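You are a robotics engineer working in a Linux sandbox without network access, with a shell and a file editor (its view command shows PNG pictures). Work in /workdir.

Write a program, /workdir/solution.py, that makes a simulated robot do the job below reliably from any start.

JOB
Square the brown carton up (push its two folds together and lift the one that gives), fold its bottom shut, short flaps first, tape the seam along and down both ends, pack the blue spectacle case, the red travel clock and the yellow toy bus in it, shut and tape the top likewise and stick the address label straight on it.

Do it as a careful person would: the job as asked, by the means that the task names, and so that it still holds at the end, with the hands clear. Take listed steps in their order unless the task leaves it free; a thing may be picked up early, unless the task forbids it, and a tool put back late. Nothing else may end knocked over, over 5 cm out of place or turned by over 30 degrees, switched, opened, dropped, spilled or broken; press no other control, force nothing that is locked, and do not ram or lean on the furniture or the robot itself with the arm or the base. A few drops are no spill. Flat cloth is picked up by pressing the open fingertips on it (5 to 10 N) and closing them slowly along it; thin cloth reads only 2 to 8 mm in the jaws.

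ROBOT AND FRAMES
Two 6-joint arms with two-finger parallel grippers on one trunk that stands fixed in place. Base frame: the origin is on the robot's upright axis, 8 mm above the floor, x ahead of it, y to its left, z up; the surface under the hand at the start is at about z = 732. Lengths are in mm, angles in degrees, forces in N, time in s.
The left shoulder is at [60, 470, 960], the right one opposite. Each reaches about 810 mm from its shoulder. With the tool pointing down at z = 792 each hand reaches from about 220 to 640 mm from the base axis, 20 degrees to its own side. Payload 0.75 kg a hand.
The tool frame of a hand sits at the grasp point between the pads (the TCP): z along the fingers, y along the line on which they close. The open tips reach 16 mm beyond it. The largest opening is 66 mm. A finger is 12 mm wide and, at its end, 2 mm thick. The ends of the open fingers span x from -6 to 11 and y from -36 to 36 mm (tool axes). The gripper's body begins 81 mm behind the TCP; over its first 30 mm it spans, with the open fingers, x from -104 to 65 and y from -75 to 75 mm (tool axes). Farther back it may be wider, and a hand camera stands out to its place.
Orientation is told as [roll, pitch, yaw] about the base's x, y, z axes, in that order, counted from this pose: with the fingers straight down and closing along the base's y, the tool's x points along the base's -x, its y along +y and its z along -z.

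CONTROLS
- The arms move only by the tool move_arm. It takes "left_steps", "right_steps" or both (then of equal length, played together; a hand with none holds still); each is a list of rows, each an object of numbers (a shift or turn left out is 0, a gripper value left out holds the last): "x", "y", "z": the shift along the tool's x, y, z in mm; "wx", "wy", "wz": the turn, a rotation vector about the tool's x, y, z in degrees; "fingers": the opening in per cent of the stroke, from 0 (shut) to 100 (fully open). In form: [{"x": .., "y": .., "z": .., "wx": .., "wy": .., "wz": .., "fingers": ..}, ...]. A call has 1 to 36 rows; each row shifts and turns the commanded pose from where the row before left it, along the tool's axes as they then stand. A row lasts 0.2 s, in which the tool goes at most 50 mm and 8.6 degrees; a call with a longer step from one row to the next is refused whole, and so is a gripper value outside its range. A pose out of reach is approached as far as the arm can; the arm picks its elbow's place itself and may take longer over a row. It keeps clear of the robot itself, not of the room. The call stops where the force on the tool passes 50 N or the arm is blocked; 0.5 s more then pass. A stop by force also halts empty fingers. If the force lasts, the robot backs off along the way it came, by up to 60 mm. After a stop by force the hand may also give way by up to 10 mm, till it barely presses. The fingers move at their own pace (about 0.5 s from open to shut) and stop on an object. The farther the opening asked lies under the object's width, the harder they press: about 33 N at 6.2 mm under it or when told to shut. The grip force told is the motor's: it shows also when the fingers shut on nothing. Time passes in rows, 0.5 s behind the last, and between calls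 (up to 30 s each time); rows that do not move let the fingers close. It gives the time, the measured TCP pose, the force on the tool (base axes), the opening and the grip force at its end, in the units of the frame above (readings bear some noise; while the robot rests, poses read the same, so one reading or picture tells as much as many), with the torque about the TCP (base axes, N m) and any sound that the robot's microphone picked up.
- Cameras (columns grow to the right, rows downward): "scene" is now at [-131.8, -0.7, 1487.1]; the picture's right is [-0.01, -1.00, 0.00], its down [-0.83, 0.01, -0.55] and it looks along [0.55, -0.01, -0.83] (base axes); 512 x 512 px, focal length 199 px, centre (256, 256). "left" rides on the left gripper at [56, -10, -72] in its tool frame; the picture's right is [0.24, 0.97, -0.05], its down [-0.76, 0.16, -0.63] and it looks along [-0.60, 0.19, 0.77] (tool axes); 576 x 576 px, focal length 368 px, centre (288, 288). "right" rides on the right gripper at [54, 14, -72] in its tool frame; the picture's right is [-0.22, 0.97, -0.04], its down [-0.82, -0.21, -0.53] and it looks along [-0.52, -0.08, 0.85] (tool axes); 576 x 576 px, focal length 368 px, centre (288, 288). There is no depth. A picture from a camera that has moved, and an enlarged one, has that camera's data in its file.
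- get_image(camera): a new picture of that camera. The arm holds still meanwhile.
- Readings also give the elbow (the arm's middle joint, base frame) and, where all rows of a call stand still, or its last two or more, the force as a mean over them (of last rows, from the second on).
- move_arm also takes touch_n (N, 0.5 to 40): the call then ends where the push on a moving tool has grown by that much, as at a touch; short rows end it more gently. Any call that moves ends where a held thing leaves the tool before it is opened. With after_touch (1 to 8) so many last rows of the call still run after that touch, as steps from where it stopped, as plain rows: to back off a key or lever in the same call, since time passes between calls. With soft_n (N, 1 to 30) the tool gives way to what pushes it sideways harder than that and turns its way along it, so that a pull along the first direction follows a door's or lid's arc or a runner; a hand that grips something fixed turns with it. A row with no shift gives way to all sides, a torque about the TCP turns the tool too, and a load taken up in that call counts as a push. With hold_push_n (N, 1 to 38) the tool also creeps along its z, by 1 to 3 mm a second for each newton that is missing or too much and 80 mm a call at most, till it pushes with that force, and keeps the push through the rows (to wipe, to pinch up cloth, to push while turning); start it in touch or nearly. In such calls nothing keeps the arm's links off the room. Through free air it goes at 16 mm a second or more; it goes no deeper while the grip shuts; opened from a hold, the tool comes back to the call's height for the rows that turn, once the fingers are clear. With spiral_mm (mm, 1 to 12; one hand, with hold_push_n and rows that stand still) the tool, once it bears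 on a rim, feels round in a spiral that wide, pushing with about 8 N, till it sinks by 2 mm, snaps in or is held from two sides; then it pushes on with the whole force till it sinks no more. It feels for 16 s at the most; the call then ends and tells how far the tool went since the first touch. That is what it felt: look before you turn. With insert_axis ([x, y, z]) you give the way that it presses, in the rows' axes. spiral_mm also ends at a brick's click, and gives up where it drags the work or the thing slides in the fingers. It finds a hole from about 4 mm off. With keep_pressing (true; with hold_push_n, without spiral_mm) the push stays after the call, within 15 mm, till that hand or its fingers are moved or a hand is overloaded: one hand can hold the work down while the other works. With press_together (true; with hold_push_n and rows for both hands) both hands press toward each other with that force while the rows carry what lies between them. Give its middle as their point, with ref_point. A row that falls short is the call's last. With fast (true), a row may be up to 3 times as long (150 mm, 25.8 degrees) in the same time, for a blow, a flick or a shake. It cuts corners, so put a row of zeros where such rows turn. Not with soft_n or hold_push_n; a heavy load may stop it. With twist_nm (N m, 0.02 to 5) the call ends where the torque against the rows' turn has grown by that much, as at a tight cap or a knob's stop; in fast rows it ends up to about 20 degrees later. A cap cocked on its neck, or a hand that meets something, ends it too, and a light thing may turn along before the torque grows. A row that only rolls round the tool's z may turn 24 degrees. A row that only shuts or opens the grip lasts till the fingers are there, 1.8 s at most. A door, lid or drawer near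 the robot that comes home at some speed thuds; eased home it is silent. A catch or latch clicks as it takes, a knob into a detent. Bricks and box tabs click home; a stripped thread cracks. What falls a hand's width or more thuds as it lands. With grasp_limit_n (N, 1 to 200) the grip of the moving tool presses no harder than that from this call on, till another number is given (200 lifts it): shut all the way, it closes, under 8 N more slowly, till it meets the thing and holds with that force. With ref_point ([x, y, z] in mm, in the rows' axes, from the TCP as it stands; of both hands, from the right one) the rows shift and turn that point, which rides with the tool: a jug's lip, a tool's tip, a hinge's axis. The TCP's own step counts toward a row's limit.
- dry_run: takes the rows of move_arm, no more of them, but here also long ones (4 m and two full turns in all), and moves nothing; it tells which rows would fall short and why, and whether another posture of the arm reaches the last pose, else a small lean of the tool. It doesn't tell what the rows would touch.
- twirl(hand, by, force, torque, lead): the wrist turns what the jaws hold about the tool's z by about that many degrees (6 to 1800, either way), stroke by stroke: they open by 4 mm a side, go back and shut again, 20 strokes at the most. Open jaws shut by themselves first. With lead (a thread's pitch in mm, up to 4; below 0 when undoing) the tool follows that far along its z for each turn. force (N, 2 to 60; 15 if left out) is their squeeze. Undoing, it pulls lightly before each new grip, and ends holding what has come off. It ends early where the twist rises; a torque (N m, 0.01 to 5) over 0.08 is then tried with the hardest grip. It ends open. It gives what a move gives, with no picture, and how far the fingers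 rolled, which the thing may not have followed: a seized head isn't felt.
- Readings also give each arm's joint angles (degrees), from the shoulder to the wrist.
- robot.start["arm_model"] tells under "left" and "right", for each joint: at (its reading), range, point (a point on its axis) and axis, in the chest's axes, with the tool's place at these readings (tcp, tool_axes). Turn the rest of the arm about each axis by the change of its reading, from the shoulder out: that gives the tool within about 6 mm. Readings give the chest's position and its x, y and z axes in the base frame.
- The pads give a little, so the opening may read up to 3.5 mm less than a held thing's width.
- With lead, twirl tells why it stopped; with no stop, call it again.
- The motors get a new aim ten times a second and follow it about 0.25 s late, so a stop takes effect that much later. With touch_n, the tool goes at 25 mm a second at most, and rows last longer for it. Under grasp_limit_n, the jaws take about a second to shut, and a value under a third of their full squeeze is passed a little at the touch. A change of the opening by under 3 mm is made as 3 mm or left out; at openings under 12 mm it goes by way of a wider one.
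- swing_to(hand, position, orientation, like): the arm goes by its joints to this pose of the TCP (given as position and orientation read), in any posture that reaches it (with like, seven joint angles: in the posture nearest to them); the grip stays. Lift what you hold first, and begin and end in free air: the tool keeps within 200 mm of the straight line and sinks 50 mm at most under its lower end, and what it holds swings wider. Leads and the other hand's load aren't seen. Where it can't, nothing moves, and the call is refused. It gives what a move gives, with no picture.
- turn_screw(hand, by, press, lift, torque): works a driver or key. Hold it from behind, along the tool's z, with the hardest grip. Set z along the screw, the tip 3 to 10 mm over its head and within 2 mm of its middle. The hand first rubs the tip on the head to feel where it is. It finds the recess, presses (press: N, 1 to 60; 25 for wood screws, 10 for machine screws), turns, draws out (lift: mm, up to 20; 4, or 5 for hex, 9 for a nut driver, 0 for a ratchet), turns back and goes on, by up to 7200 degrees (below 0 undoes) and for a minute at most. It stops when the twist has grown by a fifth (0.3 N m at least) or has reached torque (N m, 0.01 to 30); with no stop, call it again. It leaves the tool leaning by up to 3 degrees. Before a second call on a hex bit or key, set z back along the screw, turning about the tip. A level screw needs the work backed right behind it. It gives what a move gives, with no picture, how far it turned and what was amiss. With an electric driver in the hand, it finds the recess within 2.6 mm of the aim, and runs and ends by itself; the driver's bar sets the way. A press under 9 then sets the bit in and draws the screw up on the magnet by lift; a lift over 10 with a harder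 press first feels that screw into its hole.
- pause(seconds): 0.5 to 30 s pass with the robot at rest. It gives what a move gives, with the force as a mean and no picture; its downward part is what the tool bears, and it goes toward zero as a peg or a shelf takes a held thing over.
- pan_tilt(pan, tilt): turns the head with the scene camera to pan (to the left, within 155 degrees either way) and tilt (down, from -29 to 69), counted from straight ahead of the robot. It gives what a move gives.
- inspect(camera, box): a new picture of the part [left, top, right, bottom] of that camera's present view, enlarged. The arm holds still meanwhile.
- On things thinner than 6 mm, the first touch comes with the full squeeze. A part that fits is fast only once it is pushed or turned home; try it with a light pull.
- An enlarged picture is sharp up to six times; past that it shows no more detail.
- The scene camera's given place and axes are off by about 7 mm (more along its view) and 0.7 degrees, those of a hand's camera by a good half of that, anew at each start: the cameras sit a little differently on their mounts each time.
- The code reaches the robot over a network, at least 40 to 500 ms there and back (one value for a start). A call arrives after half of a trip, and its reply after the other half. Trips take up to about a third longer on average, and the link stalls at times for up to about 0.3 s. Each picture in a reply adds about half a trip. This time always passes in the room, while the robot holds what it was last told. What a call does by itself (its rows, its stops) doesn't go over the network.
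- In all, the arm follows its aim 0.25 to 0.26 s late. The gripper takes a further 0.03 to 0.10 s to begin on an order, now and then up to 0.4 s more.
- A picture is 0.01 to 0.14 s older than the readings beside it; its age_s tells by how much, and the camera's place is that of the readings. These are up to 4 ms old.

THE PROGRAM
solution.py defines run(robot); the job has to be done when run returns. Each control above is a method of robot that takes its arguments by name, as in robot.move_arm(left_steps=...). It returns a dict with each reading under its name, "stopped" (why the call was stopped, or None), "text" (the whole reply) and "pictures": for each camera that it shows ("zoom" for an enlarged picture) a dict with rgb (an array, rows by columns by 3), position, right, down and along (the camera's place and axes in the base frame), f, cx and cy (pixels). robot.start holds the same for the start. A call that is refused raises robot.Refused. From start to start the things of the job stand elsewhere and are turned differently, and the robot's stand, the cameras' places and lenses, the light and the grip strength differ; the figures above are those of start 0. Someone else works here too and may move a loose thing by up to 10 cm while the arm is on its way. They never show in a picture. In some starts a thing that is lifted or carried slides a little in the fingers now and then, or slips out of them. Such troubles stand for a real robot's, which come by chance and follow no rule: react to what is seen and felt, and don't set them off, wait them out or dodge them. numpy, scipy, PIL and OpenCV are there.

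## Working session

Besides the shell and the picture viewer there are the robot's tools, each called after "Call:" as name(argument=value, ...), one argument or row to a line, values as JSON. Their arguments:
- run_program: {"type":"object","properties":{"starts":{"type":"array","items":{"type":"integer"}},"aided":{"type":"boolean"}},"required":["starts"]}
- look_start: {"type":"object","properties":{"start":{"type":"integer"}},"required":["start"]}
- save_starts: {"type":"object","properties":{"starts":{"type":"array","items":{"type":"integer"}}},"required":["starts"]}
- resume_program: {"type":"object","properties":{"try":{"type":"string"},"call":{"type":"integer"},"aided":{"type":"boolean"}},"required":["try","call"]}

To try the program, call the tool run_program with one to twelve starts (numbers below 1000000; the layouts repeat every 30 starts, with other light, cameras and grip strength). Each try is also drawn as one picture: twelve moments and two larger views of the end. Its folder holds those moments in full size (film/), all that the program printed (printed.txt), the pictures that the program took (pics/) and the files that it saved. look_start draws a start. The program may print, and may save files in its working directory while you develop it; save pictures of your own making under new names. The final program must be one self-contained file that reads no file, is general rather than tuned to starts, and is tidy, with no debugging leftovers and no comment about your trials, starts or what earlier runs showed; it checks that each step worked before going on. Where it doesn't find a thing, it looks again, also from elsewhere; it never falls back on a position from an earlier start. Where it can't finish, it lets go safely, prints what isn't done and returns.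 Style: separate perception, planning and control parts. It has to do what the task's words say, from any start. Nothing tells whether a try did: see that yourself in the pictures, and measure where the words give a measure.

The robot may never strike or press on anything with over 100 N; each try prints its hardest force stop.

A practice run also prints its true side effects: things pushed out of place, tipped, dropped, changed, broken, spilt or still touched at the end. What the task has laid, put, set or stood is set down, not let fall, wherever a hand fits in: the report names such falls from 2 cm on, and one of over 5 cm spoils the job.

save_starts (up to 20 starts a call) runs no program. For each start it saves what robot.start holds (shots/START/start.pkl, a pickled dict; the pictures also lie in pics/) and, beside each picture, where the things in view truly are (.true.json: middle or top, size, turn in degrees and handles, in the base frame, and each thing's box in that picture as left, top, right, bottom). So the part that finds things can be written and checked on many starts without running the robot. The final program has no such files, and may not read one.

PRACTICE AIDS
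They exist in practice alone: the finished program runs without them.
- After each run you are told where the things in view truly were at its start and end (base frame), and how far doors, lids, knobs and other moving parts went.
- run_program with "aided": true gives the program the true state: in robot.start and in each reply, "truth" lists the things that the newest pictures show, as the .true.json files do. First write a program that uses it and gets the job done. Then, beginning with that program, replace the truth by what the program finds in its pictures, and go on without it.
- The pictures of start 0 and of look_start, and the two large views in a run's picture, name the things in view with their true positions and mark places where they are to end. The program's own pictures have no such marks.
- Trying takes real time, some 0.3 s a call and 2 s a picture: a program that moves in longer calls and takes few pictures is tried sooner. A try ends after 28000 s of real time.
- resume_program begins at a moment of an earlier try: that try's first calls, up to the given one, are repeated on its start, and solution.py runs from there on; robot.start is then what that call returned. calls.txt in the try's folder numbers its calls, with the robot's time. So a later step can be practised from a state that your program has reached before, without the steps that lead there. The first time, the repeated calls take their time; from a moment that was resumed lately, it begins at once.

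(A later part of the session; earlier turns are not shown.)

```bash
cd /workdir && cat dev/x3.py dev/xlib.py; cat runs/073_start3/log.txt | cut -c1-200 | head -70; ls runs/073_start3 | head -50
```

```text
def x(j):
    carton=j.scene.carton; site=Carton.standing(upright(395,-90,j.scene.table,-44),90.)
    first,*between,last=plan_carrying(carton,site,j.scene.boxes()).option
    j.rig.robot.pause(seconds=0.5)
    j.squeeze([first], off=18); j.squeeze([first], step=6); j.squeeze([first, first.raised(15)], SQUEEZE, step=5)
    for k in range(0,len(between),3):
        j.squeeze(between[k:k+3],FIRM_SQUEEZE); log('roll',between[k:k+3][-1].roll); j.rig.view(between[k].frame.p,250)
def snap(j,cam,tag,point=None,reach=80):
    r=j.rig.robot.get_image(camera=cam); p=Picture.from_reply(r['pictures'][cam])
    if point is not None:
        half=int(np.clip(reach*p.scale(point),30,p.rgb.shape[0]/2)); l,t=np.clip(p.project(point).astype(int)-half,0,p.rgb.shape[0]-2*half).tolist()
        r=j.rig.robot.inspect(camera=cam,box=[l,t,l+2*half,t+2*half]); p=Picture.from_reply(r['pictures']['zoom'])
    Image.fromarray(p.rgb).save(f'p{j.rig.robot.n:03d}_{cam}_{tag}.png')
    L=j.rig.robot.T.get('address label',{}); C=j.rig.robot.T.get('brown carton',{})
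    log(f'#{j.rig.robot.n} snap',tag,L.get('centre'),L.get('yaw'),L.get('tilt'),L.get('foot_top_z'),C.get('centre'),C.get('yaw'))
def watch(j,point,dist,facings,leans=(80,70,60,50),hs=(0,30,60,100)):
    room=Room('right',j.scene.boxes()+[j.scene.carton.box,j.scene.top()]+j.arms['left'].boxes())
    opts=[tip_pose(point-dist*rot_z(f)@EX+h*UP,tool_axes(f,l,r)) for h,f,(l,r) in around(hs,facings,[(l,180) for l in leans]+[(l-20,0) for l in leans])]
    c=room.choose(opts); log('watch',c.slack,f0(c.option.p)); j.travel('right',c.option)
#194 squeeze L [314,-12,844] sf[0,2,-1] F[0,-1,1] w66 R [480,-210,843] sf[-1,0,1] F[1,0,1] w0
#195 squeeze L [324,-23,843] sf[1,-1,1] F[0,3,1] w66 R [471,-197,844] sf[-3,0,0] F[3,-1,-1] w0
#196 squeeze L [325,-26,863] sf[0,2,-4] F[-7,9,-1] w66 R [471,-198,860] sf[-3,1,-1] F[10,-8,-2] w0
#197 squeeze L [326,-31,995] sf[-1,7,-20] F[-12,14,0] w66 R [469,-202,970] sf[0,5,5] F[11,-14,-4] w0
roll 180.0
#198 t=486 view x<<lambda> bbf=90 bw=92 fbf=90 lbf=90 lw=88 rbf=90 rw=88 [340.0, -169.0, 998.0] -48.0 91
#199 squeeze L [269,-67,984] sf[-1,2,-9] F[-15,9,1] w66 R [474,-159,972] sf[-2,4,3] F[12,-7,0] w0
roll 180.0
#200 t=488 view x<<lambda> bbf=90 bw=92 fbf=90 lbf=90 lw=88 rbf=90 rw=88 [341.0, -186.0, 993.0] -21.0 91
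#201 squeeze L [266,-65,984] sf[2,1,-9] F[-15,3,0] w66 R [472,-156,972] sf[1,0,3] F[11,-8,-2] w0
roll 145.7142857142857
#202 t=490 view x<<lambda> bbf=90 bw=92 fbf=90 lbf=90 lw=88 rbf=90 rw=88 [338.0, -177.0, 994.0] -24.0 91
#203 squeeze L [269,-65,977] sf[0,0,-1] F[-17,12,0] w66 R [473,-157,972] sf[0,1,3] F[15,-10,0] w0
roll 111.42857142857142
#204 t=493 view x<<lambda> bbf=90 bw=92 fbf=90 lbf=90 lw=88 rbf=90 rw=88 [343.0, -168.0, 1013.0] -25.0 111
#205 squeeze L [270,-65,974] sf[0,0,2] F[-15,9,-3] w66 R [473,-156,974] sf[-1,1,1] F[12,-6,1] w0
roll 77.14285714285715
#206 t=496 view x<<lambda> bbf=90 bw=92 fbf=90 lbf=90 lw=88 rbf=90 rw=88 [355.0, -141.0, 1037.0] -26.0 145
#207 squeeze L [262,-70,987] sf[6,5,-12] F[-15,7,-1] w66 R [470,-152,974] sf[3,-3,2] F[11,-6,0] w0
roll 42.85714285714286
#208 t=499 view x<<lambda> bbf=90 bw=92 fbf=90 lbf=90 lw=88 rbf=90 rw=88 [365.0, -118.0, 1049.0] -21.0 172
#209 squeeze L [283,-42,985] sf[6,5,-9] F[-14,6,1] w66 R [474,-161,978] sf[1,-2,-2] F[17,-9,-3] w0
roll 10.0
#210 t=501 view x<<lambda> bbf=90 bw=92 fbf=90 lbf=90 lw=88 rbf=90 rw=88 [381.0, -106.0, 1052.0] -33.0 172
#211 squeeze L [313,-13,875] sf[2,1,-2] F[-11,9,1] w66 R [476,-168,877] sf[-1,0,-4] F[12,-11,0] w0
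roll 0.0
#212 t=505 view x<<lambda> bbf=90 bw=92 fbf=90 lbf=90 lw=88 rbf=90 rw=88 [394.0, -96.0, 946.0] -43.0 173
#213 squeeze L [314,-14,824] sf[1,1,-3] F[-14,12,1] w66 R [475,-171,823] sf[0,3,-1] F[12,-12,0] w0
roll 0.0
#214 t=506 view x<<lambda> bbf=90 bw=92 fbf=90 lbf=90 lw=88 rbf=90 rw=88 [397.0, -97.0, 894.0] -43.0 176
== x done #214 t=506
calls.txt
cp_197.pkl
cp_199.pkl
cp_201.pkl
cp_203.pkl
cp_205.pkl
cp_207.pkl
cp_209.pkl
cp_211.pkl
cp_213.pkl
cp_x.pkl
film
film.png
log.txt
p198_x.pkl
p198_x.png
p200_x.pkl
p200_x.png
p202_x.pkl
p202_x.png
p204_x.pkl
p204_x.png
p206_x.pkl
p206_x.png
p208_x.pkl
p208_x.png
p210_x.pkl
p210_x.png
p212_x.pkl
p212_x.png
p214_x.pkl
p214_x.png
pics
printed.txt
solution.py
```

```bash
cd /workdir && python3 dev/mont.py 3 500 runs/073_start3/p{198,200,202,204,208,210}_x.png
```

```text
(no output)
```

View /workdir/tmp/m.png

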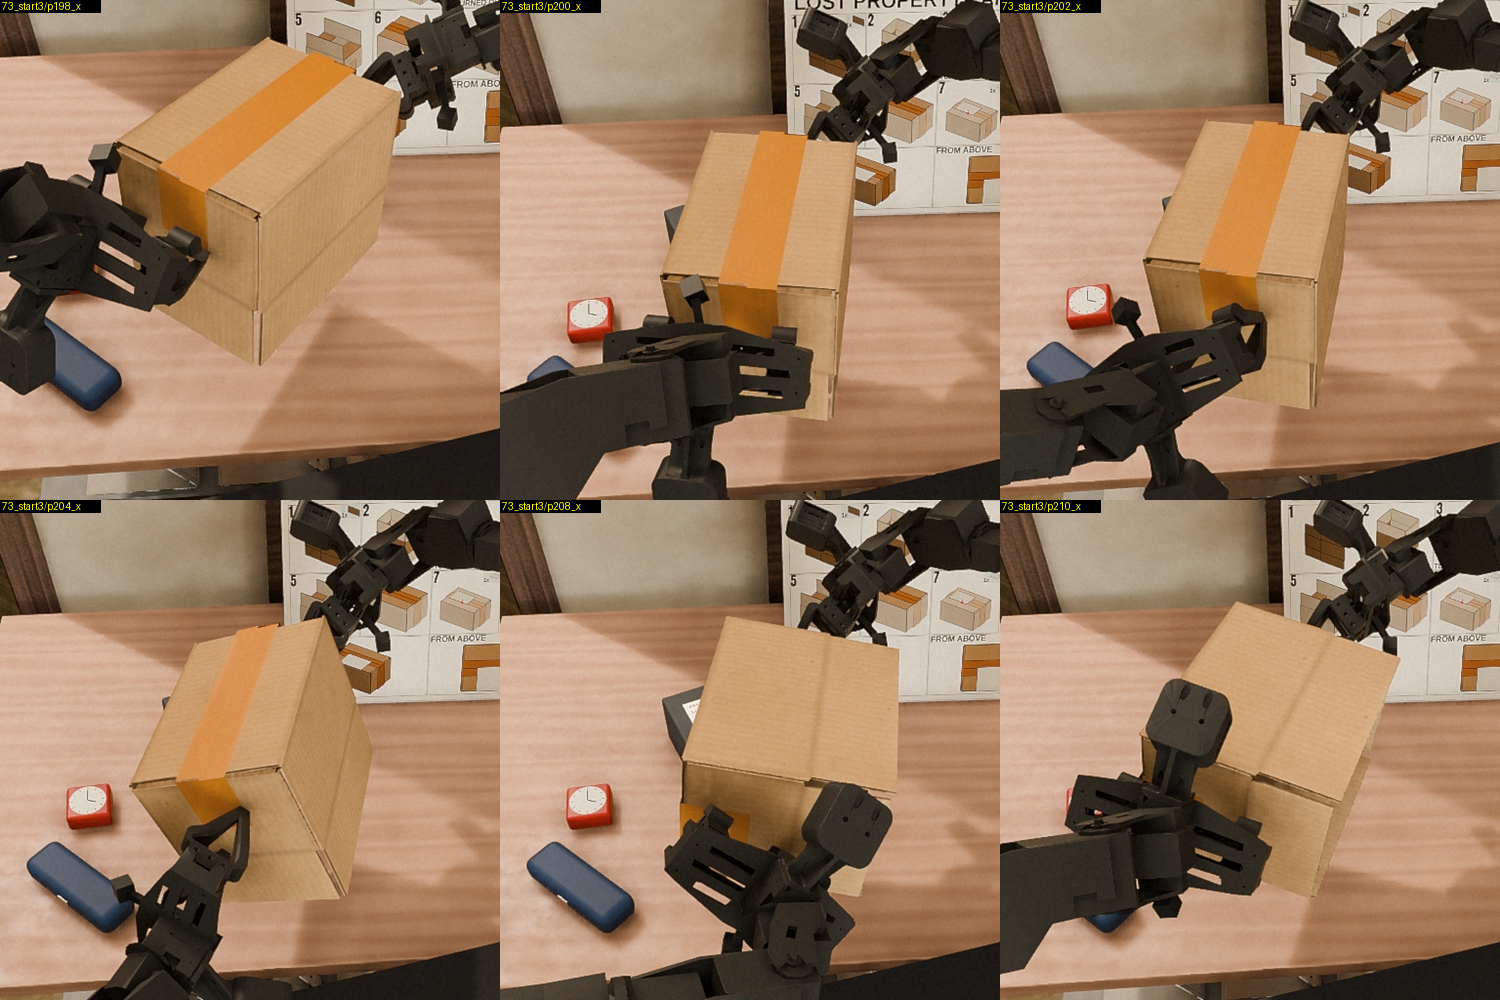

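```bash
cd /workdir/dev && cat cp.py lib.py | head -70; cat > t1.py <<'E'
import sys
from cp import *
for run,ns in (('073_start3',range(197,214,2)),('072_start3',range(197,214,2))):
  for n in ns:
    try: j=load_job(run,n)
    except Exception as e: print(n,e); continue
    L,R=j.arms['left'],j.arms['right']
    u=unit(R.tip-L.tip)
    print(run,n,'mis %.1f'%np.degrees(np.arcsin(L.pose.R[:,1]@u)),'aim-line %.1f'%np.degrees(np.arcsin(L.aim.R[:,1]@u)),np.round(L.q_read-L.q_aim,1), np.round(L.q))
print(np.round(L.zeros,1))
E
python3 t1.py
```

```text
import sys; sys.path.insert(0,'/workdir/dev')
import lib
from lib import *
class _U(pickle.Unpickler):
    def persistent_load(s,k): return None if k=='robot' else getattr(lib,k)
def load_job(run,name):
    n,d=_U(open(glob.glob(f'/workdir/runs/{run}/cp_{name}.pkl')[0],'rb')).load(); j=Job.__new__(Job); j.__dict__.update(d); return j
"""exec the src modules into the importing namespace"""
import glob, sys, pickle, json, os
_src=''.join(open(f).read() for f in sorted(glob.glob('/workdir/src/[a-y]_*.py')))
open('/workdir/tmp/_all.py','w').write(_src)
exec(compile(_src,'/workdir/tmp/_all.py','exec'))
from PIL import Image
np.set_printoptions(precision=2,suppress=True,linewidth=200)
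def R_from_rpy(rpy): return Rotation.from_euler('xyz', rpy, degrees=True).as_matrix() @ TOOL_DOWN
def six(q7): return np.array(q7, float)[[0, 1, 3, 4, 5, 6]]
def f1(v): return np.round(np.asarray(v, float), 1).tolist()
def montage(ims,cols,path='/workdir/tmp/m.png'):
    h=max(i.shape[0] for i in ims); w=max(i.shape[1] for i in ims); rows=-(-len(ims)//cols)
    m=np.zeros((rows*h,cols*w,3),np.uint8)
    for k,i in enumerate(ims):
        if i.ndim==2: i=np.dstack([i]*3)
        m[k//cols*h:k//cols*h+i.shape[0],k%cols*w:k%cols*w+i.shape[1]]=i
    Image.fromarray(m).save(path)
def load_pic(path,errors=None):
    d=pickle.load(open(path[:-4]+'.pkl','rb')); p=Picture(np.array(Image.open(path[:-4]+'.png')),Pose(*d['cam']),d['f'],d['c'])
    if errors is not None: p=p.corrected(errors)
    p.hidden=np.zeros(p.rgb.shape[:2],bool) if d['hidden'] is None else np.unpackbits(d['hidden']).reshape(p.rgb.shape[:2])>0; p.d=d
    return p
def f0(v): return np.round(np.asarray(v, float)).astype(int).tolist()
def crop(p,c,half,n=400,im=None):
    u=p.project(c); h=half*p.scale(vec(*c)); M=np.array([[n/2/h,0,n/2-u[0]*n/2/h],[0,n/2/h,n/2-u[1]*n/2/h]]); return cv2.warpAffine(p.rgb if im is None else im,M,(n,n),flags=cv2.INTER_CUBIC)
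def layout(s):
    from maps import tr
    T=tr(s%30)
    for f in glob.glob(f'/workdir/runs/047_start{s%30}/p00[6-9]*.pkl'): T.update(pickle.load(open(f,'rb'))['truth'])
    return T
def errors47(s): return np.array(eval([l for l in open(f'/workdir/runs/047_start{s}/log.txt') if l.startswith('[')][-1]))
def draw(im,p,lines,col=(0,255,0),k=1):
    for a,b in zip(p.project(lines.points-lines.along*.3),p.project(lines.points+lines.along*.3)): cv2.line(im,tuple(np.round(((a+.5)*k-.5)*8).astype(int)),tuple(np.round(((b+.5)*k-.5)*8).astype(int)),col,1,cv2.LINE_AA,3)
073_start3 197 mis -0.6 aim-line -0.1 [ 0.2 -1.  -1.1 -0.4 -0.8  0.2] [  66.   14.   94.  -20.   30. -151.]
073_start3 199 mis -0.0 aim-line 0.3 [-0.  -0.4 -0.6 -0.3  0.  -0.3] [  82.   26.   79.  -47.   57. -101.]
073_start3 201 mis -2.5 aim-line -1.9 [ 0.4 -0.8 -0.1  0.2  0.4 -0.5] [ 80.  16. 103. -83.  29. -41.]
073_start3 203 mis -0.7 aim-line -0.9 [ 0.1 -0.1 -0.1  0.4 -0.  -0. ] [  84.   26.  107. -120.   55.   30.]
073_start3 205 mis 0.5 aim-line -0.0 [-0.1 -0.2  0.4  0.  -0.5 -0.5] [ 90.  39.  85. -96.  76.  47.]
073_start3 207 mis -0.5 aim-line -0.7 [ 0.8 -0.7 -0.5 -0.9 -0.1 -0.4] [ 90.  41.  63. -69.  82.  56.]
073_start3 209 mis 2.7 aim-line 1.8 [ 0.9 -0.5 -0.5 -0.6  0.2 -0.2] [ 80.  21.  86. -50.  52.  65.]
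073_start3 211 mis 1.1 aim-line 0.6 [ 0.2 -0.3  0.3 -1.4 -0.3  1.1] [ 69.  22. 107. -69.  19.  85.]
073_start3 213 mis 0.1 aim-line -0.1 [ 0.2 -0.3 -0.3  1.8  0.1 -2.1] [ 69.  29. 108. -89.  18. 107.]
072_start3 197 mis -0.4 aim-line -0.3 [ 0.2 -0.3 -0.4 -0.4 -0.2  0.4] [  67.   15.   93.  -24.   32. -144.]
072_start3 199 mis -0.7 aim-line -0.2 [-0.1 -0.1 -0.2  0.  -0.4 -0.3] [  82.   26.   79.  -47.   56. -101.]
072_start3 201 mis -1.7 aim-line -1.4 [ 0.3 -0.4 -0.2  0.4  0.1 -0.5] [ 79.  17. 103. -83.  28. -41.]
072_start3 203 mis 0.1 aim-line -0.1 [ 0.1 -0.1  0.1  0.3 -0.2 -0.3] [  84.   26.  107. -120.   54.   30.]
072_start3 205 mis 0.1 aim-line -0.1 [ 0.  -0.3  0.6 -0.2 -0.3 -0.1] [ 90.  39.  85. -97.  77.  47.]
072_start3 207 mis -0.1 aim-line -0.2 [ 0.5 -0.4 -0.2 -0.5  0.  -0.3] [ 89.  42.  63. -69.  82.  56.]
072_start3 209 mis 1.4 aim-line 1.2 [ 0.5 -0.1 -0.4 -0.4  0.1  0.3] [ 79.  21.  86. -50.  52.  66.]
072_start3 211 mis -0.3 aim-line -0.3 [-0.1 -0.3  0.3 -1.1 -0.3  1.1] [ 69.  22. 107. -68.  19.  85.]
072_start3 213 mis -0.3 aim-line -0.5 [-0.1 -0.3  0.1 -0.2 -0.3  0. ] [ 69.  29. 108. -91.  17. 109.]
[-0.1  0.2  0.1 -1.1  0.9  1.7]
```

```bash
cd /workdir && cat dev/sub.py && python3 - <<'E'
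import sys; sys.path.insert(0,'dev')
from sub import *
sub('j_',"SQUEEZE, FIRM_SQUEEZE = 9.0, 18.0     # only the firm one brings both left fingertips to bear","SQUEEZE = 9.0")
sub('j_','''Half way round that hand lies level, and upside down it leans from above again."""

    def goal(self, side, force=0.0, off=0.0):''','''Half way round that hand lies level, and upside down it leans from above again. Its fingers slide apart on
    the wall all the while, which keeps both of them bearing."""

    def goal(self, side, force=0.0, off=0.0, spread=True):''')
sub('j_',"WIDEST if side == 'left' else 0.0, push)","(WIDEST - self.roll / 5) * (spread and side == 'left'), push)")
sub('q_','''def squeeze(self, holds, force=0.0, off=0.0, step=14):
        if not self.rig.move(step=step, turn=5, **{side: [hold.goal(side, force, off) for hold in holds] for side in SIDES}):''','''def squeeze(self, holds, force=0.0, step=14, **manner):
        goals = {side: [hold.goal(side, force, **manner) for hold in holds] for side in SIDES}
        if not self.rig.move(step=step, turn=5, **goals):''')
E
cat > dev/x3.py <<'E'
def x(j):
    carton=j.scene.carton; site=Carton.standing(upright(395,-90,j.scene.table,-44),90.)
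    first,*between,last=plan_carrying(carton,site,j.scene.boxes()).option
    j.rig.robot.pause(seconds=0.5)
    j.squeeze([first], off=18,spread=False); j.squeeze([first], step=6,spread=False); j.squeeze([first], SQUEEZE, step=5,spread=False)
    j.squeeze([first, first.raised(15)], SQUEEZE, step=5)
    for k in range(0,len(between),3):
        j.squeeze(between[k:k+3],SQUEEZE); log('roll',between[k:k+3][-1].roll); j.rig.view(between[k].frame.p,250)
E
python3 build.py x 071_start3 192 dev/x3.py
```

```text
def sub(f,a,b,n=1):
    import glob
    f=glob.glob('/workdir/src/'+f+'*')[0]; s=open(f).read(); assert s.count(a)>=1 and (n==0 or s.count(a)==n),(f,s.count(a),a); open(f,'w').write(s.replace(a,b))
def between(f,a,b,new):
    import glob
    f=glob.glob('/workdir/src/'+f+'*')[0]; s=open(f).read(); i=s.index(a); j=s.index(b,i+1) if b else len(s); open(f,'w').write(s[:i]+new+s[j:])
/workdir/runs/071_start3 []
```

Call:
resume_program(
  try="071_start3",
  call=192,
  aided=true,
)

```text
start 3: the program ran to its end; ended at 508 s after 23 calls; force stops 0; side effects: wj carton right is still touched; wj carton left is still touched; picture: runs/074_start3/film.png
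truly, at the start (base frame, mm): blue spectacle case middle [415.0, 109.0, 754.0], turned -143.0 degrees; brown carton inside top [321.0, -287.0, 811.0], turned -88.0 degrees; red travel clock middle [542.0, 88.0, 750.0], turned -95.0 degrees; yellow toy bus middle [378.0, -53.0, 759.0], turned 178.0 degrees; address label middle [586.0, -107.0, 812.0], turned -79.0 degrees; brown carton back top flap middle [457.0, -422.0, 748.0], turned to 0.0 degrees (shut 90.0, open 0.0); brown carton back wall middle [370.0, -425.0, 748.0], turned to 178.0 degrees (shut 90.0, open 0.0); brown carton front top flap middle [452.0, -283.0, 739.0], turned to 0.0 degrees (shut 90.0, open 0.0); brown carton left top flap middle [447.0, -248.0, 745.0], turned to 0.0 degrees (shut 90.0, open 0.0); brown carton left wall middle [364.0, -251.0, 745.0], turned to 2.0 degrees (shut 90.0, open 0.0); brown carton back bottom flap middle [284.0, -429.0, 748.0], turned to 0.0 degrees (shut 90.0, open 0.0); brown carton front bottom flap middle [279.0, -289.0, 739.0], turned to 0.0 degrees (shut 90.0, open 0.0); brown carton left bottom flap middle [282.0, -253.0, 745.0], turned to 0.0 degrees (shut 90.0, open 0.0); parcel leaflet middle [726.0, -440.0, 870.0], turned -102.0 degrees; red tape gun middle [347.0, -689.0, 766.0], turned 48.0 degrees; label feeder middle [612.0, -102.0, 775.0], turned -79.0 degrees
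truly, at the end (base frame, mm): brown carton middle [395.0, -96.0, 890.0], turned -43.0 degrees; blue spectacle case middle [415.0, 109.0, 754.0], turned -143.0 degrees; red travel clock middle [542.0, 88.0, 750.0], turned -95.0 degrees; yellow toy bus middle [410.0, 247.0, 759.0], turned 178.0 degrees; address label middle [586.0, -107.0, 812.0], turned -79.0 degrees; brown carton left wall middle [321.0, -21.0, 820.0], turned to 88.1 degrees (shut 90.0, open 0.0); brown carton right wall middle [476.0, -168.0, 816.0], turned to 88.1 degrees (shut 90.0, open 0.0); brown carton left bottom flap middle [379.0, -12.0, 822.0], turned to 89.9 degrees (shut 90.0, open 0.0); brown carton right top flap middle [420.0, -228.0, 812.0], turned to 0.0 degrees (shut 90.0, open 0.0); brown carton right bottom flap middle [482.0, -109.0, 818.0], turned to 89.9 degrees (shut 90.0, open 0.0); brown carton left top flap middle [264.0, -81.0, 816.0], turned to 0.0 degrees (shut 90.0, open 0.0); brown carton front bottom flap middle [431.0, -58.0, 856.0], turned to 90.2 degrees (shut 90.0, open 0.0); brown carton back bottom flap middle [435.0, -58.0, 784.0], turned to 90.3 degrees (shut 90.0, open 0.0); brown carton back wall middle [401.0, -93.0, 746.0], turned to 91.9 degrees (shut 90.0, open 0.0); brown carton front top flap middle [336.0, -159.0, 885.0], turned to 1.2 degrees (shut 90.0, open 0.0); brown carton back top flap middle [342.0, -156.0, 742.0], turned to 0.2 degrees (shut 90.0, open 0.0)
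truly, parts that move: brown carton back top flap turns from 90 (shut) to 0 (open) degrees: 0 at the start, 0 to 0.2 on the way, 0.2 at the end; brown carton back wall turns from 90 (shut) to 0 (open) degrees: 178 at the start, 91.9 to 178 on the way, 91.9 at the end; brown carton front top flap turns from 90 (shut) to 0 (open) degrees: 0 at the start, 0 to 1.2 on the way, 1.2 at the end; brown carton left top flap turns from 90 (shut) to 0 (open) degrees: 0 at the start, 0 to 0 on the way, 0 at the end; brown carton left wall turns from 90 (shut) to 0 (open) degrees: 2 at the start, 2 to 88.1 on the way, 88.1 at the end; brown carton back bottom flap turns from 90 (shut) to 0 (open) degrees: 0 at the start, 0 to 90.3 on the way, 90.3 at the end; brown carton front bottom flap turns from 90 (shut) to 0 (open) degrees: 0 at the start, 0 to 90.3 on the way, 90.2 at the end; brown carton left bottom flap turns from 90 (shut) to 0 (open) degrees: 0 at the start, 0 to 90 on the way, 89.9 at the end
```

```bash
cd /workdir && cat runs/074_start3/log.txt | cut -c1-200 | head -70
```

```text
#194 squeeze L [313,-12,844] sf[1,1,0] F[0,0,1] w0 R [482,-210,844] sf[-3,-1,0] F[1,0,1] w0
#195 squeeze L [325,-23,843] sf[1,-1,0] F[-1,3,1] w0 R [472,-197,846] sf[-4,0,-2] F[3,-1,-1] w0
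#196 squeeze L [327,-25,845] sf[-2,1,-1] F[-8,11,2] w0 R [471,-197,847] sf[-3,0,-3] F[8,-9,0] w0
#197 squeeze L [326,-26,862] sf[-1,2,-3] F[-6,8,-2] w30 R [471,-198,861] sf[-2,1,-2] F[8,-7,-2] w0
#198 squeeze L [325,-27,983] sf[0,2,-7] F[-6,7,-1] w30 R [469,-199,973] sf[0,2,2] F[6,-6,-1] w0
roll 180.0
#199 t=486 view x<<lambda> bbf=90 bw=92 fbf=90 lbf=90 lw=88 rbf=90 rw=88 [339.0, -165.0, 988.0] -48.0 91
#200 squeeze L [268,-64,978] sf[0,0,-3] F[-8,5,-1] w30 R [474,-158,974] sf[-1,2,2] F[4,-5,-1] w0
roll 180.0
#201 t=488 view x<<lambda> bbf=90 bw=92 fbf=90 lbf=90 lw=88 rbf=90 rw=88 [340.0, -185.0, 987.0] -22.0 91
#202 squeeze L [266,-66,980] sf[3,1,-5] F[-7,0,1] w36 R [472,-157,974] sf[0,1,1] F[5,-5,0] w0
roll 145.7142857142857
#203 t=491 view x<<lambda> bbf=90 bw=92 fbf=90 lbf=90 lw=88 rbf=90 rw=88 [338.0, -181.0, 991.0] -23.0 92
#204 squeeze L [269,-65,976] sf[1,0,-1] F[-9,7,1] w42 R [473,-157,974] sf[0,1,2] F[5,-5,0] w0
roll 111.42857142857142
#205 t=494 view x<<lambda> bbf=90 bw=92 fbf=90 lbf=90 lw=88 rbf=90 rw=88 [342.0, -171.0, 1012.0] -24.0 111
#206 squeeze L [270,-66,975] sf[0,0,0] F[-8,5,-1] w49 R [473,-157,974] sf[0,2,1] F[4,-4,-1] w0
roll 77.14285714285715
#207 t=497 view x<<lambda> bbf=90 bw=92 fbf=90 lbf=90 lw=88 rbf=90 rw=88 [354.0, -145.0, 1038.0] -25.0 145
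#208 squeeze L [265,-66,981] sf[3,1,-6] F[-8,2,-1] w58 R [471,-156,974] sf[1,0,2] F[4,-4,0] w0
roll 42.85714285714286
#209 t=500 view x<<lambda> bbf=90 bw=92 fbf=90 lbf=90 lw=88 rbf=90 rw=88 [364.0, -117.0, 1043.0] -24.0 173
#210 squeeze L [287,-39,981] sf[3,2,-6] F[-7,2,0] w62 R [475,-163,976] sf[0,1,-1] F[10,-4,-1] w0
roll 10.0
#211 t=503 view x<<lambda> bbf=90 bw=92 fbf=90 lbf=90 lw=88 rbf=90 rw=88 [378.0, -109.0, 1047.0] -33.0 173
#212 squeeze L [314,-13,877] sf[0,1,-4] F[-5,5,0] w65 R [478,-168,873] sf[-2,0,-1] F[6,-5,0] w0
roll 0.0
#213 t=506 view x<<lambda> bbf=90 bw=92 fbf=90 lbf=90 lw=88 rbf=90 rw=88 [393.0, -97.0, 943.0] -43.0 173
#214 squeeze L [314,-13,822] sf[0,1,-1] F[-7,6,0] w65 R [476,-170,821] sf[0,2,0] F[6,-6,0] w0
roll 0.0
#215 t=508 view x<<lambda> bbf=90 bw=92 fbf=90 lbf=90 lw=88 rbf=90 rw=88 [395.0, -96.0, 890.0] -43.0 177
== x done #215 t=508
```

```bash
cd /workdir && cat > dev/x3.py <<'E'
def x(j):
    carton=j.scene.carton; site=Carton.standing(upright(395,-90,j.scene.table,-44),90.)
    first,*between,last=plan_carrying(carton,site,j.scene.boxes()).option
    j.rig.robot.pause(seconds=3.0)
    j.squeeze([first], off=18,spread=False); j.squeeze([first], step=6,spread=False); j.squeeze([first], SQUEEZE, step=5,spread=False)
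    j.squeeze([first, first.raised(15)], SQUEEZE, step=5)
    for h in between[:-3]:
        j.squeeze([h],SQUEEZE)
        if h.roll<180:
            log('roll',h.roll); j.rig.view(h.frame.p,250); j.rig.hand_view('left')
E
python3 build.py x 071_start3 192 dev/x3.py
```

```text
/workdir/runs/071_start3 []
```

Call:
resume_program(
  try="071_start3",
  call=192,
  aided=true,
)

```text
start 3: the program ran to its end; ended at 523 s after 59 calls; force stops 0; side effects: wj carton right is still touched; wj carton left is still touched; picture: runs/075_start3/film.png
truly, at the start (base frame, mm): blue spectacle case middle [415.0, 109.0, 754.0], turned -143.0 degrees; brown carton inside top [321.0, -287.0, 811.0], turned -88.0 degrees; red travel clock middle [542.0, 88.0, 750.0], turned -95.0 degrees; yellow toy bus middle [378.0, -53.0, 759.0], turned 178.0 degrees; address label middle [586.0, -107.0, 812.0], turned -79.0 degrees; brown carton back top flap middle [457.0, -422.0, 748.0], turned to 0.0 degrees (shut 90.0, open 0.0); brown carton back wall middle [370.0, -425.0, 748.0], turned to 178.0 degrees (shut 90.0, open 0.0); brown carton front top flap middle [452.0, -283.0, 739.0], turned to 0.0 degrees (shut 90.0, open 0.0); brown carton left top flap middle [447.0, -248.0, 745.0], turned to 0.0 degrees (shut 90.0, open 0.0); brown carton left wall middle [364.0, -251.0, 745.0], turned to 2.0 degrees (shut 90.0, open 0.0); brown carton back bottom flap middle [284.0, -429.0, 748.0], turned to 0.0 degrees (shut 90.0, open 0.0); brown carton front bottom flap middle [279.0, -289.0, 739.0], turned to 0.0 degrees (shut 90.0, open 0.0); brown carton left bottom flap middle [282.0, -253.0, 745.0], turned to 0.0 degrees (shut 90.0, open 0.0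); parcel leaflet middle [726.0, -440.0, 870.0], turned -102.0 degrees; red tape gun middle [347.0, -689.0, 766.0], turned 48.0 degrees; label feeder middle [612.0, -102.0, 775.0], turned -79.0 degrees
truly, at the end (base frame, mm): brown carton middle [390.0, -98.0, 1046.0], turned -43.0 degrees; blue spectacle case middle [415.0, 109.0, 754.0], turned -143.0 degrees; yellow toy bus middle [410.0, 247.0, 759.0], turned 178.0 degrees; address label middle [586.0, -107.0, 812.0], turned -79.0 degrees; brown carton left wall middle [318.0, -19.0, 978.0], turned to 88.1 degrees (shut 90.0, open 0.0); brown carton right wall middle [474.0, -165.0, 972.0], turned to 88.1 degrees (shut 90.0, open 0.0); brown carton left bottom flap middle [376.0, -10.0, 983.0], turned to 89.9 degrees (shut 90.0, open 0.0); brown carton right top flap middle [418.0, -225.0, 963.0], turned to 0.0 degrees (shut 90.0, open 0.0); brown carton left top flap middle [262.0, -79.0, 969.0], turned to 0.0 degrees (shut 90.0, open 0.0); brown carton front bottom flap middle [427.0, -58.0, 1017.0], turned to 90.2 degrees (shut 90.0, open 0.0); brown carton back bottom flap middle [434.0, -53.0, 945.0], turned to 90.2 degrees (shut 90.0, open 0.0); brown carton back wall middle [402.0, -86.0, 904.0], turned to 91.9 degrees (shut 90.0, open 0.0); brown carton front top flap middle [331.0, -160.0, 1036.0], turned to 1.1 degrees (shut 90.0, open 0.0); brown carton back top flap middle [343.0, -149.0, 894.0], turned to 0.1 degrees (shut 90.0, open 0.0); label feeder middle [612.0, -102.0, 775.0], turned -79.0 degrees; parcel leaflet middle [726.0, -440.0, 870.0], turned -102.0 degrees
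truly, parts that move: brown carton back top flap turns from 90 (shut) to 0 (open) degrees: 0 at the start, 0 to 0.1 on the way, 0.1 at the end; brown carton back wall turns from 90 (shut) to 0 (open) degrees: 178 at the start, 91.9 to 178 on the way, 91.9 at the end; brown carton front top flap turns from 90 (shut) to 0 (open) degrees: 0 at the start, 0 to 1.2 on the way, 1.1 at the end; brown carton left top flap turns from 90 (shut) to 0 (open) degrees: 0 at the start, 0 to 0 on the way, 0 at the end; brown carton left wall turns from 90 (shut) to 0 (open) degrees: 2 at the start, 2 to 88.1 on the way, 88.1 at the end; brown carton back bottom flap turns from 90 (shut) to 0 (open) degrees: 0 at the start, 0 to 90.3 on the way, 90.2 at the end; brown carton front bottom flap turns from 90 (shut) to 0 (open) degrees: 0 at the start, 0 to 90.3 on the way, 90.2 at the end; brown carton left bottom flap turns from 90 (shut) to 0 (open) degrees: 0 at the start, 0 to 90 on the way, 89.9 at the end
```

```bash
cd /workdir && grep -A1 ^roll runs/075_start3/log.txt | grep -v '^--' | sed 's/view.*rw=88//' | paste - - ; python3 dev/mont.py 5 300 runs/075_start3/p*_hand.png
```

```text
roll 168.57142857142856	#205 t=495  [338.0, -182.0, 989.0] -22.0 92
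roll 157.14285714285717	#208 t=496  [338.0, -182.0, 990.0] -22.0 93
roll 145.7142857142857	#211 t=498  [338.0, -181.0, 992.0] -23.0 93
roll 134.2857142857143	#214 t=500  [338.0, -178.0, 992.0] -24.0 93
roll 122.85714285714286	#217 t=502  [339.0, -176.0, 1001.0] -24.0 101
roll 111.42857142857142	#220 t=504  [342.0, -170.0, 1012.0] -24.0 112
roll 100.0	#223 t=506  [345.0, -163.0, 1023.0] -25.0 123
roll 88.57142857142858	#226 t=507  [349.0, -154.0, 1030.0] -25.0 135
roll 77.14285714285715	#229 t=510  [354.0, -143.0, 1037.0] -25.0 146
roll 65.71428571428572	#232 t=512  [359.0, -132.0, 1042.0] -25.0 157
roll 54.28571428571429	#235 t=513  [363.0, -121.0, 1044.0] -24.0 169
roll 42.85714285714286	#238 t=516  [365.0, -117.0, 1044.0] -23.0 174
roll 31.42857142857144	#241 t=517  [365.0, -118.0, 1046.0] -23.0 173
roll 20.0	#244 t=519  [365.0, -117.0, 1045.0] -23.0 174
roll 10.0	#247 t=521  [377.0, -106.0, 1045.0] -33.0 173
roll 0.0	#250 t=523  [391.0, -98.0, 1047.0] -43.0 173
```

View /workdir/tmp/m.png

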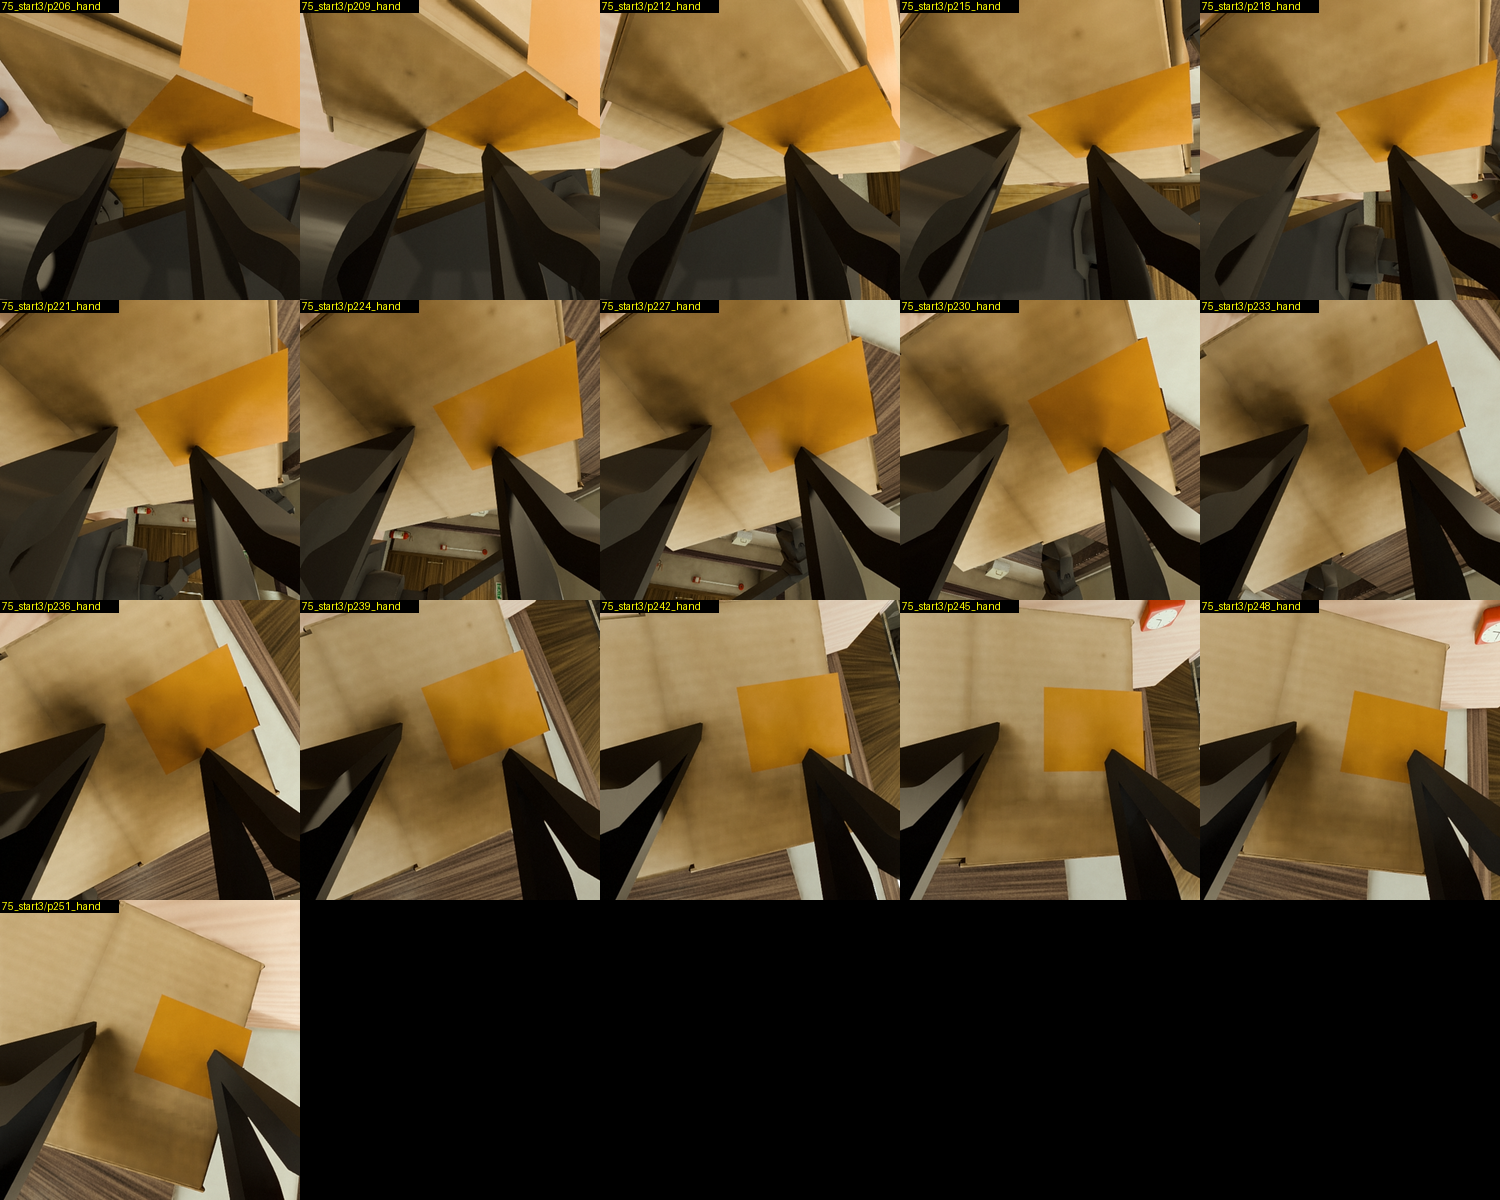

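```bash
cd /workdir && python3 - <<'E'
import sys; sys.path.insert(0,'dev')
from sub import *
sub('j_',"Squeeze(upright(x, y, level, yaw), roll, 46) for roll in (180, 20) if over","Squeeze(upright(x, y, level, yaw), roll, 70) for roll in (180, 0) if over")
E
cd dev; cat > t1.py <<'E'
from cp import *
j=load_job('071_start3',192)
carton=j.scene.carton; site=Carton.standing(upright(395,-90,j.scene.table,-44),90.)
p=plan_carrying(carton,site,j.scene.boxes()); print(p.slack)
print(tool_axes(138,67,55).T@(-EX))
K=Kinematics('left'); room=Room('left',j.scene.boxes())
for lean in (46,60,70,90):
  print(lean)
  for roll in range(180,-1,-30):
    q=K.inverse(Squeeze(upright(370,-110,j.scene.table+175,-24),roll,lean).goal('left').pose); print('  ',roll,f0(q),round(K.margin(q)),round(room.gaps(q).min()))
E
python3 t1.py; grep -n "squeeze" ../runs/071_start12/log.txt | cut -c1-150 | head -20
```

```text
0.41049531708429887
[0.38 0.62 0.68]
46
   180 [82, 31, 85, -53, 50, -91] 42 57
   150 [79, 24, 104, -92, 28, -32] 20 32
   120 [82, 32, 110, -128, 52, 32] 44 13
   90 [88, 44, 94, -110, 73, 51] 52 0
   60 [90, 49, 73, -83, 81, 59] 42 23
   30 [87, 43, 68, -61, 74, 69] 45 67
   0 [82, 31, 84, -52, 50, 87] 42 88
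60
   180 [85, 32, 92, -76, 52, -69] 44 18
   150 [83, 29, 104, -104, 43, -17] 35 3
   120 [85, 35, 106, -121, 59, 28] 51 5
   90 [88, 44, 94, -110, 73, 51] 52 0
   60 [90, 47, 81, -91, 77, 66] 47 17
   30 [88, 41, 79, -76, 69, 83] 56 49
   0 [85, 32, 91, -76, 51, 110] 43 63
70
   180 [87, 35, 94, -90, 57, -55] 49 -9
   150 [86, 33, 102, -107, 54, -13] 46 -16
   120 [86, 38, 103, -117, 64, 26] 56 -1
   90 [88, 44, 94, -110, 73, 51] 52 0
   60 [90, 45, 86, -97, 75, 71] 49 13
   30 [89, 41, 86, -87, 68, 93] 58 38
   0 [87, 34, 94, -90, 57, 124] 49 45
90
   180 [88, 44, 95, -110, 73, -38] 52 -10
   150 [88, 44, 95, -110, 73, -8] 52 -12
   120 [88, 44, 94, -110, 73, 21] 52 -11
   90 [88, 44, 94, -110, 73, 51] 52 0
   60 [88, 44, 94, -110, 73, 81] 53 4
   30 [88, 43, 95, -110, 73, 111] 53 13
   0 [88, 43, 95, -110, 73, 141] 34 13
234:#230 squeeze L [284,-34,848] sf[-1,0,1] F[0,-1,0] w66 R [490,-189,852] sf[-1,-3,-3] F[0,0,1] w0
235:#231 squeeze L [297,-44,848] sf[0,-1,2] F[-2,2,0] w66 R [477,-181,852] sf[-2,0,-2] F[2,0,-1] w0
236:#232 squeeze L [299,-47,867] sf[-2,2,-3] F[-7,7,-2] w66 R [476,-183,866] sf[-1,2,-1] F[10,-5,-1] w0
237:#235 squeeze L [326,-8,836] sf[-11,-4,-9] F[-7,12,10] w66 R [477,-174,828] sf[-1,6,-1] F[4,-8,2] w0
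238:#236 squeeze L [327,-9,834] sf[-12,-3,-12] F[-8,12,13] w66 R [478,-175,824] sf[-2,7,-2] F[4,-10,2] w0
239:#237 squeeze L [327,-10,834] sf[-13,-2,-17] F[-9,13,15] w66 R [479,-175,820] sf[-4,7,-3] F[5,-9,2] w0
240:#238 squeeze L [320,-12,831] sf[-5,0,-11] F[0,-1,1] w66 R [479,-171,822] sf[-3,3,-2] F[1,0,-2] w0
241:#239 squeeze L [300,0,867] sf[1,0,0] F[0,-1,-1] w66 R [491,-184,870] sf[-2,3,-3] F[2,1,-2] w0
```

```bash
cd /workdir && sed -i 's/; j.rig.hand_view(.left.)//' dev/x3.py && python3 build.py x 071_start3 192 dev/x3.py
```

```text
/workdir/runs/071_start3 []
```

Call:
resume_program(
  try="071_start3",
  call=192,
  aided=true,
)

```text
start 3: the program ran to its end; ended at 523 s after 47 calls; force stops 0; side effects: wj carton right is still touched; wj carton left is still touched; picture: runs/076_start3/film.png
truly, at the start (base frame, mm): blue spectacle case middle [415.0, 109.0, 754.0], turned -143.0 degrees; brown carton inside top [321.0, -287.0, 811.0], turned -88.0 degrees; red travel clock middle [542.0, 88.0, 750.0], turned -95.0 degrees; yellow toy bus middle [378.0, -53.0, 759.0], turned 178.0 degrees; address label middle [586.0, -107.0, 812.0], turned -79.0 degrees; brown carton back top flap middle [457.0, -422.0, 748.0], turned to 0.0 degrees (shut 90.0, open 0.0); brown carton back wall middle [370.0, -425.0, 748.0], turned to 178.0 degrees (shut 90.0, open 0.0); brown carton front top flap middle [452.0, -283.0, 739.0], turned to 0.0 degrees (shut 90.0, open 0.0); brown carton left top flap middle [447.0, -248.0, 745.0], turned to 0.0 degrees (shut 90.0, open 0.0); brown carton left wall middle [364.0, -251.0, 745.0], turned to 2.0 degrees (shut 90.0, open 0.0); brown carton back bottom flap middle [284.0, -429.0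, 748.0], turned to 0.0 degrees (shut 90.0, open 0.0); brown carton front bottom flap middle [279.0, -289.0, 739.0], turned to 0.0 degrees (shut 90.0, open 0.0); brown carton left bottom flap middle [282.0, -253.0, 745.0], turned to 0.0 degrees (shut 90.0, open 0.0); parcel leaflet middle [726.0, -440.0, 870.0], turned -102.0 degrees; red tape gun middle [347.0, -689.0, 766.0], turned 48.0 degrees; label feeder middle [612.0, -102.0, 775.0], turned -79.0 degrees
truly, at the end (base frame, mm): brown carton middle [433.0, -55.0, 1008.0], turned -45.0 degrees; blue spectacle case middle [415.0, 109.0, 754.0], turned -143.0 degrees; brown carton inside top [408.0, -79.0, 931.0], turned -45.0 degrees; yellow toy bus middle [410.0, 247.0, 759.0], turned 178.0 degrees; address label middle [586.0, -107.0, 812.0], turned -79.0 degrees; brown carton right wall middle [468.0, -174.0, 966.0], turned to 88.0 degrees (shut 90.0, open 0.0); brown carton left wall middle [317.0, -23.0, 969.0], turned to 88.1 degrees (shut 90.0, open 0.0); brown carton left top flap middle [284.0, -57.0, 1037.0], turned to 0.0 degrees (shut 90.0, open 0.0); brown carton right top flap middle [435.0, -208.0, 1034.0], turned to 0.0 degrees (shut 90.0, open 0.0); brown carton right bottom flap middle [460.0, -131.0, 928.0], turned to 89.9 degrees (shut 90.0, open 0.0); brown carton left bottom flap middle [361.0, -29.0, 930.0], turned to 89.9 degrees (shut 90.0, open 0.0); brown carton front bottom flap middle [432.0, -56.0, 946.0], turned to 90.2 degrees (shut 90.0, open 0.0); brown carton front top flap middle [399.0, -91.0, 1079.0], turned to 1.2 degrees (shut 90.0, open 0.0); brown carton back bottom flap middle [392.0, -101.0, 906.0], turned to 90.2 degrees (shut 90.0, open 0.0); brown carton back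 wall middle [351.0, -142.0, 927.0], turned to 92.0 degrees (shut 90.0, open 0.0); brown carton back top flap middle [318.0, -177.0, 998.0], turned to 0.1 degrees (shut 90.0, open 0.0)
truly, parts that move: brown carton back top flap turns from 90 (shut) to 0 (open) degrees: 0 at the start, 0 to 0.1 on the way, 0.1 at the end; brown carton back wall turns from 90 (shut) to 0 (open) degrees: 178 at the start, 91.9 to 178 on the way, 92 at the end; brown carton front top flap turns from 90 (shut) to 0 (open) degrees: 0 at the start, 0 to 1.2 on the way, 1.2 at the end; brown carton left top flap turns from 90 (shut) to 0 (open) degrees: 0 at the start, 0 to 0 on the way, 0 at the end; brown carton left wall turns from 90 (shut) to 0 (open) degrees: 2 at the start, 2 to 88.1 on the way, 88.1 at the end; brown carton back bottom flap turns from 90 (shut) to 0 (open) degrees: 0 at the start, 0 to 90.3 on the way, 90.2 at the end; brown carton front bottom flap turns from 90 (shut) to 0 (open) degrees: 0 at the start, 0 to 90.3 on the way, 90.2 at the end; brown carton left bottom flap turns from 90 (shut) to 0 (open) degrees: 0 at the start, 0 to 90 on the way, 89.9 at the end
```

```bash
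cd /workdir && grep -A1 ^roll runs/076_start3/log.txt | grep -v '^--' | sed 's/view.*rw=88//' | paste - - 
```

```text
roll 168.75	#205 t=496  [338.0, -181.0, 990.0] -22.0 92
roll 157.5	#207 t=497  [339.0, -180.0, 995.0] -23.0 96
roll 146.25	#209 t=498  [341.0, -176.0, 1009.0] -23.0 107
roll 135.0	#211 t=500  [344.0, -170.0, 1019.0] -23.0 119
roll 123.75	#213 t=502  [348.0, -161.0, 1029.0] -24.0 130
roll 112.5	#215 t=503  [353.0, -150.0, 1036.0] -24.0 141
roll 101.25	#217 t=504  [358.0, -139.0, 1042.0] -24.0 152
roll 90.0	#219 t=506  [363.0, -127.0, 1044.0] -25.0 163
roll 78.75	#221 t=507  [368.0, -116.0, 1045.0] -25.0 174
roll 67.5	#223 t=509  [374.0, -104.0, 1044.0] -25.0 174
roll 56.25	#225 t=510  [378.0, -93.0, 1039.0] -24.0 163
roll 45.0	#227 t=512  [382.0, -83.0, 1034.0] -24.0 151
roll 33.75	#229 t=514  [386.0, -74.0, 1026.0] -24.0 140
roll 22.5	#231 t=515  [389.0, -66.0, 1016.0] -24.0 129
roll 11.25	#233 t=517  [390.0, -62.0, 1006.0] -25.0 124
roll 0.0	#235 t=519  [391.0, -62.0, 1006.0] -25.0 124
roll 0.0	#237 t=521  [411.0, -57.0, 1009.0] -35.0 125
roll 0.0	#239 t=522  [433.0, -55.0, 1008.0] -45.0 124
```

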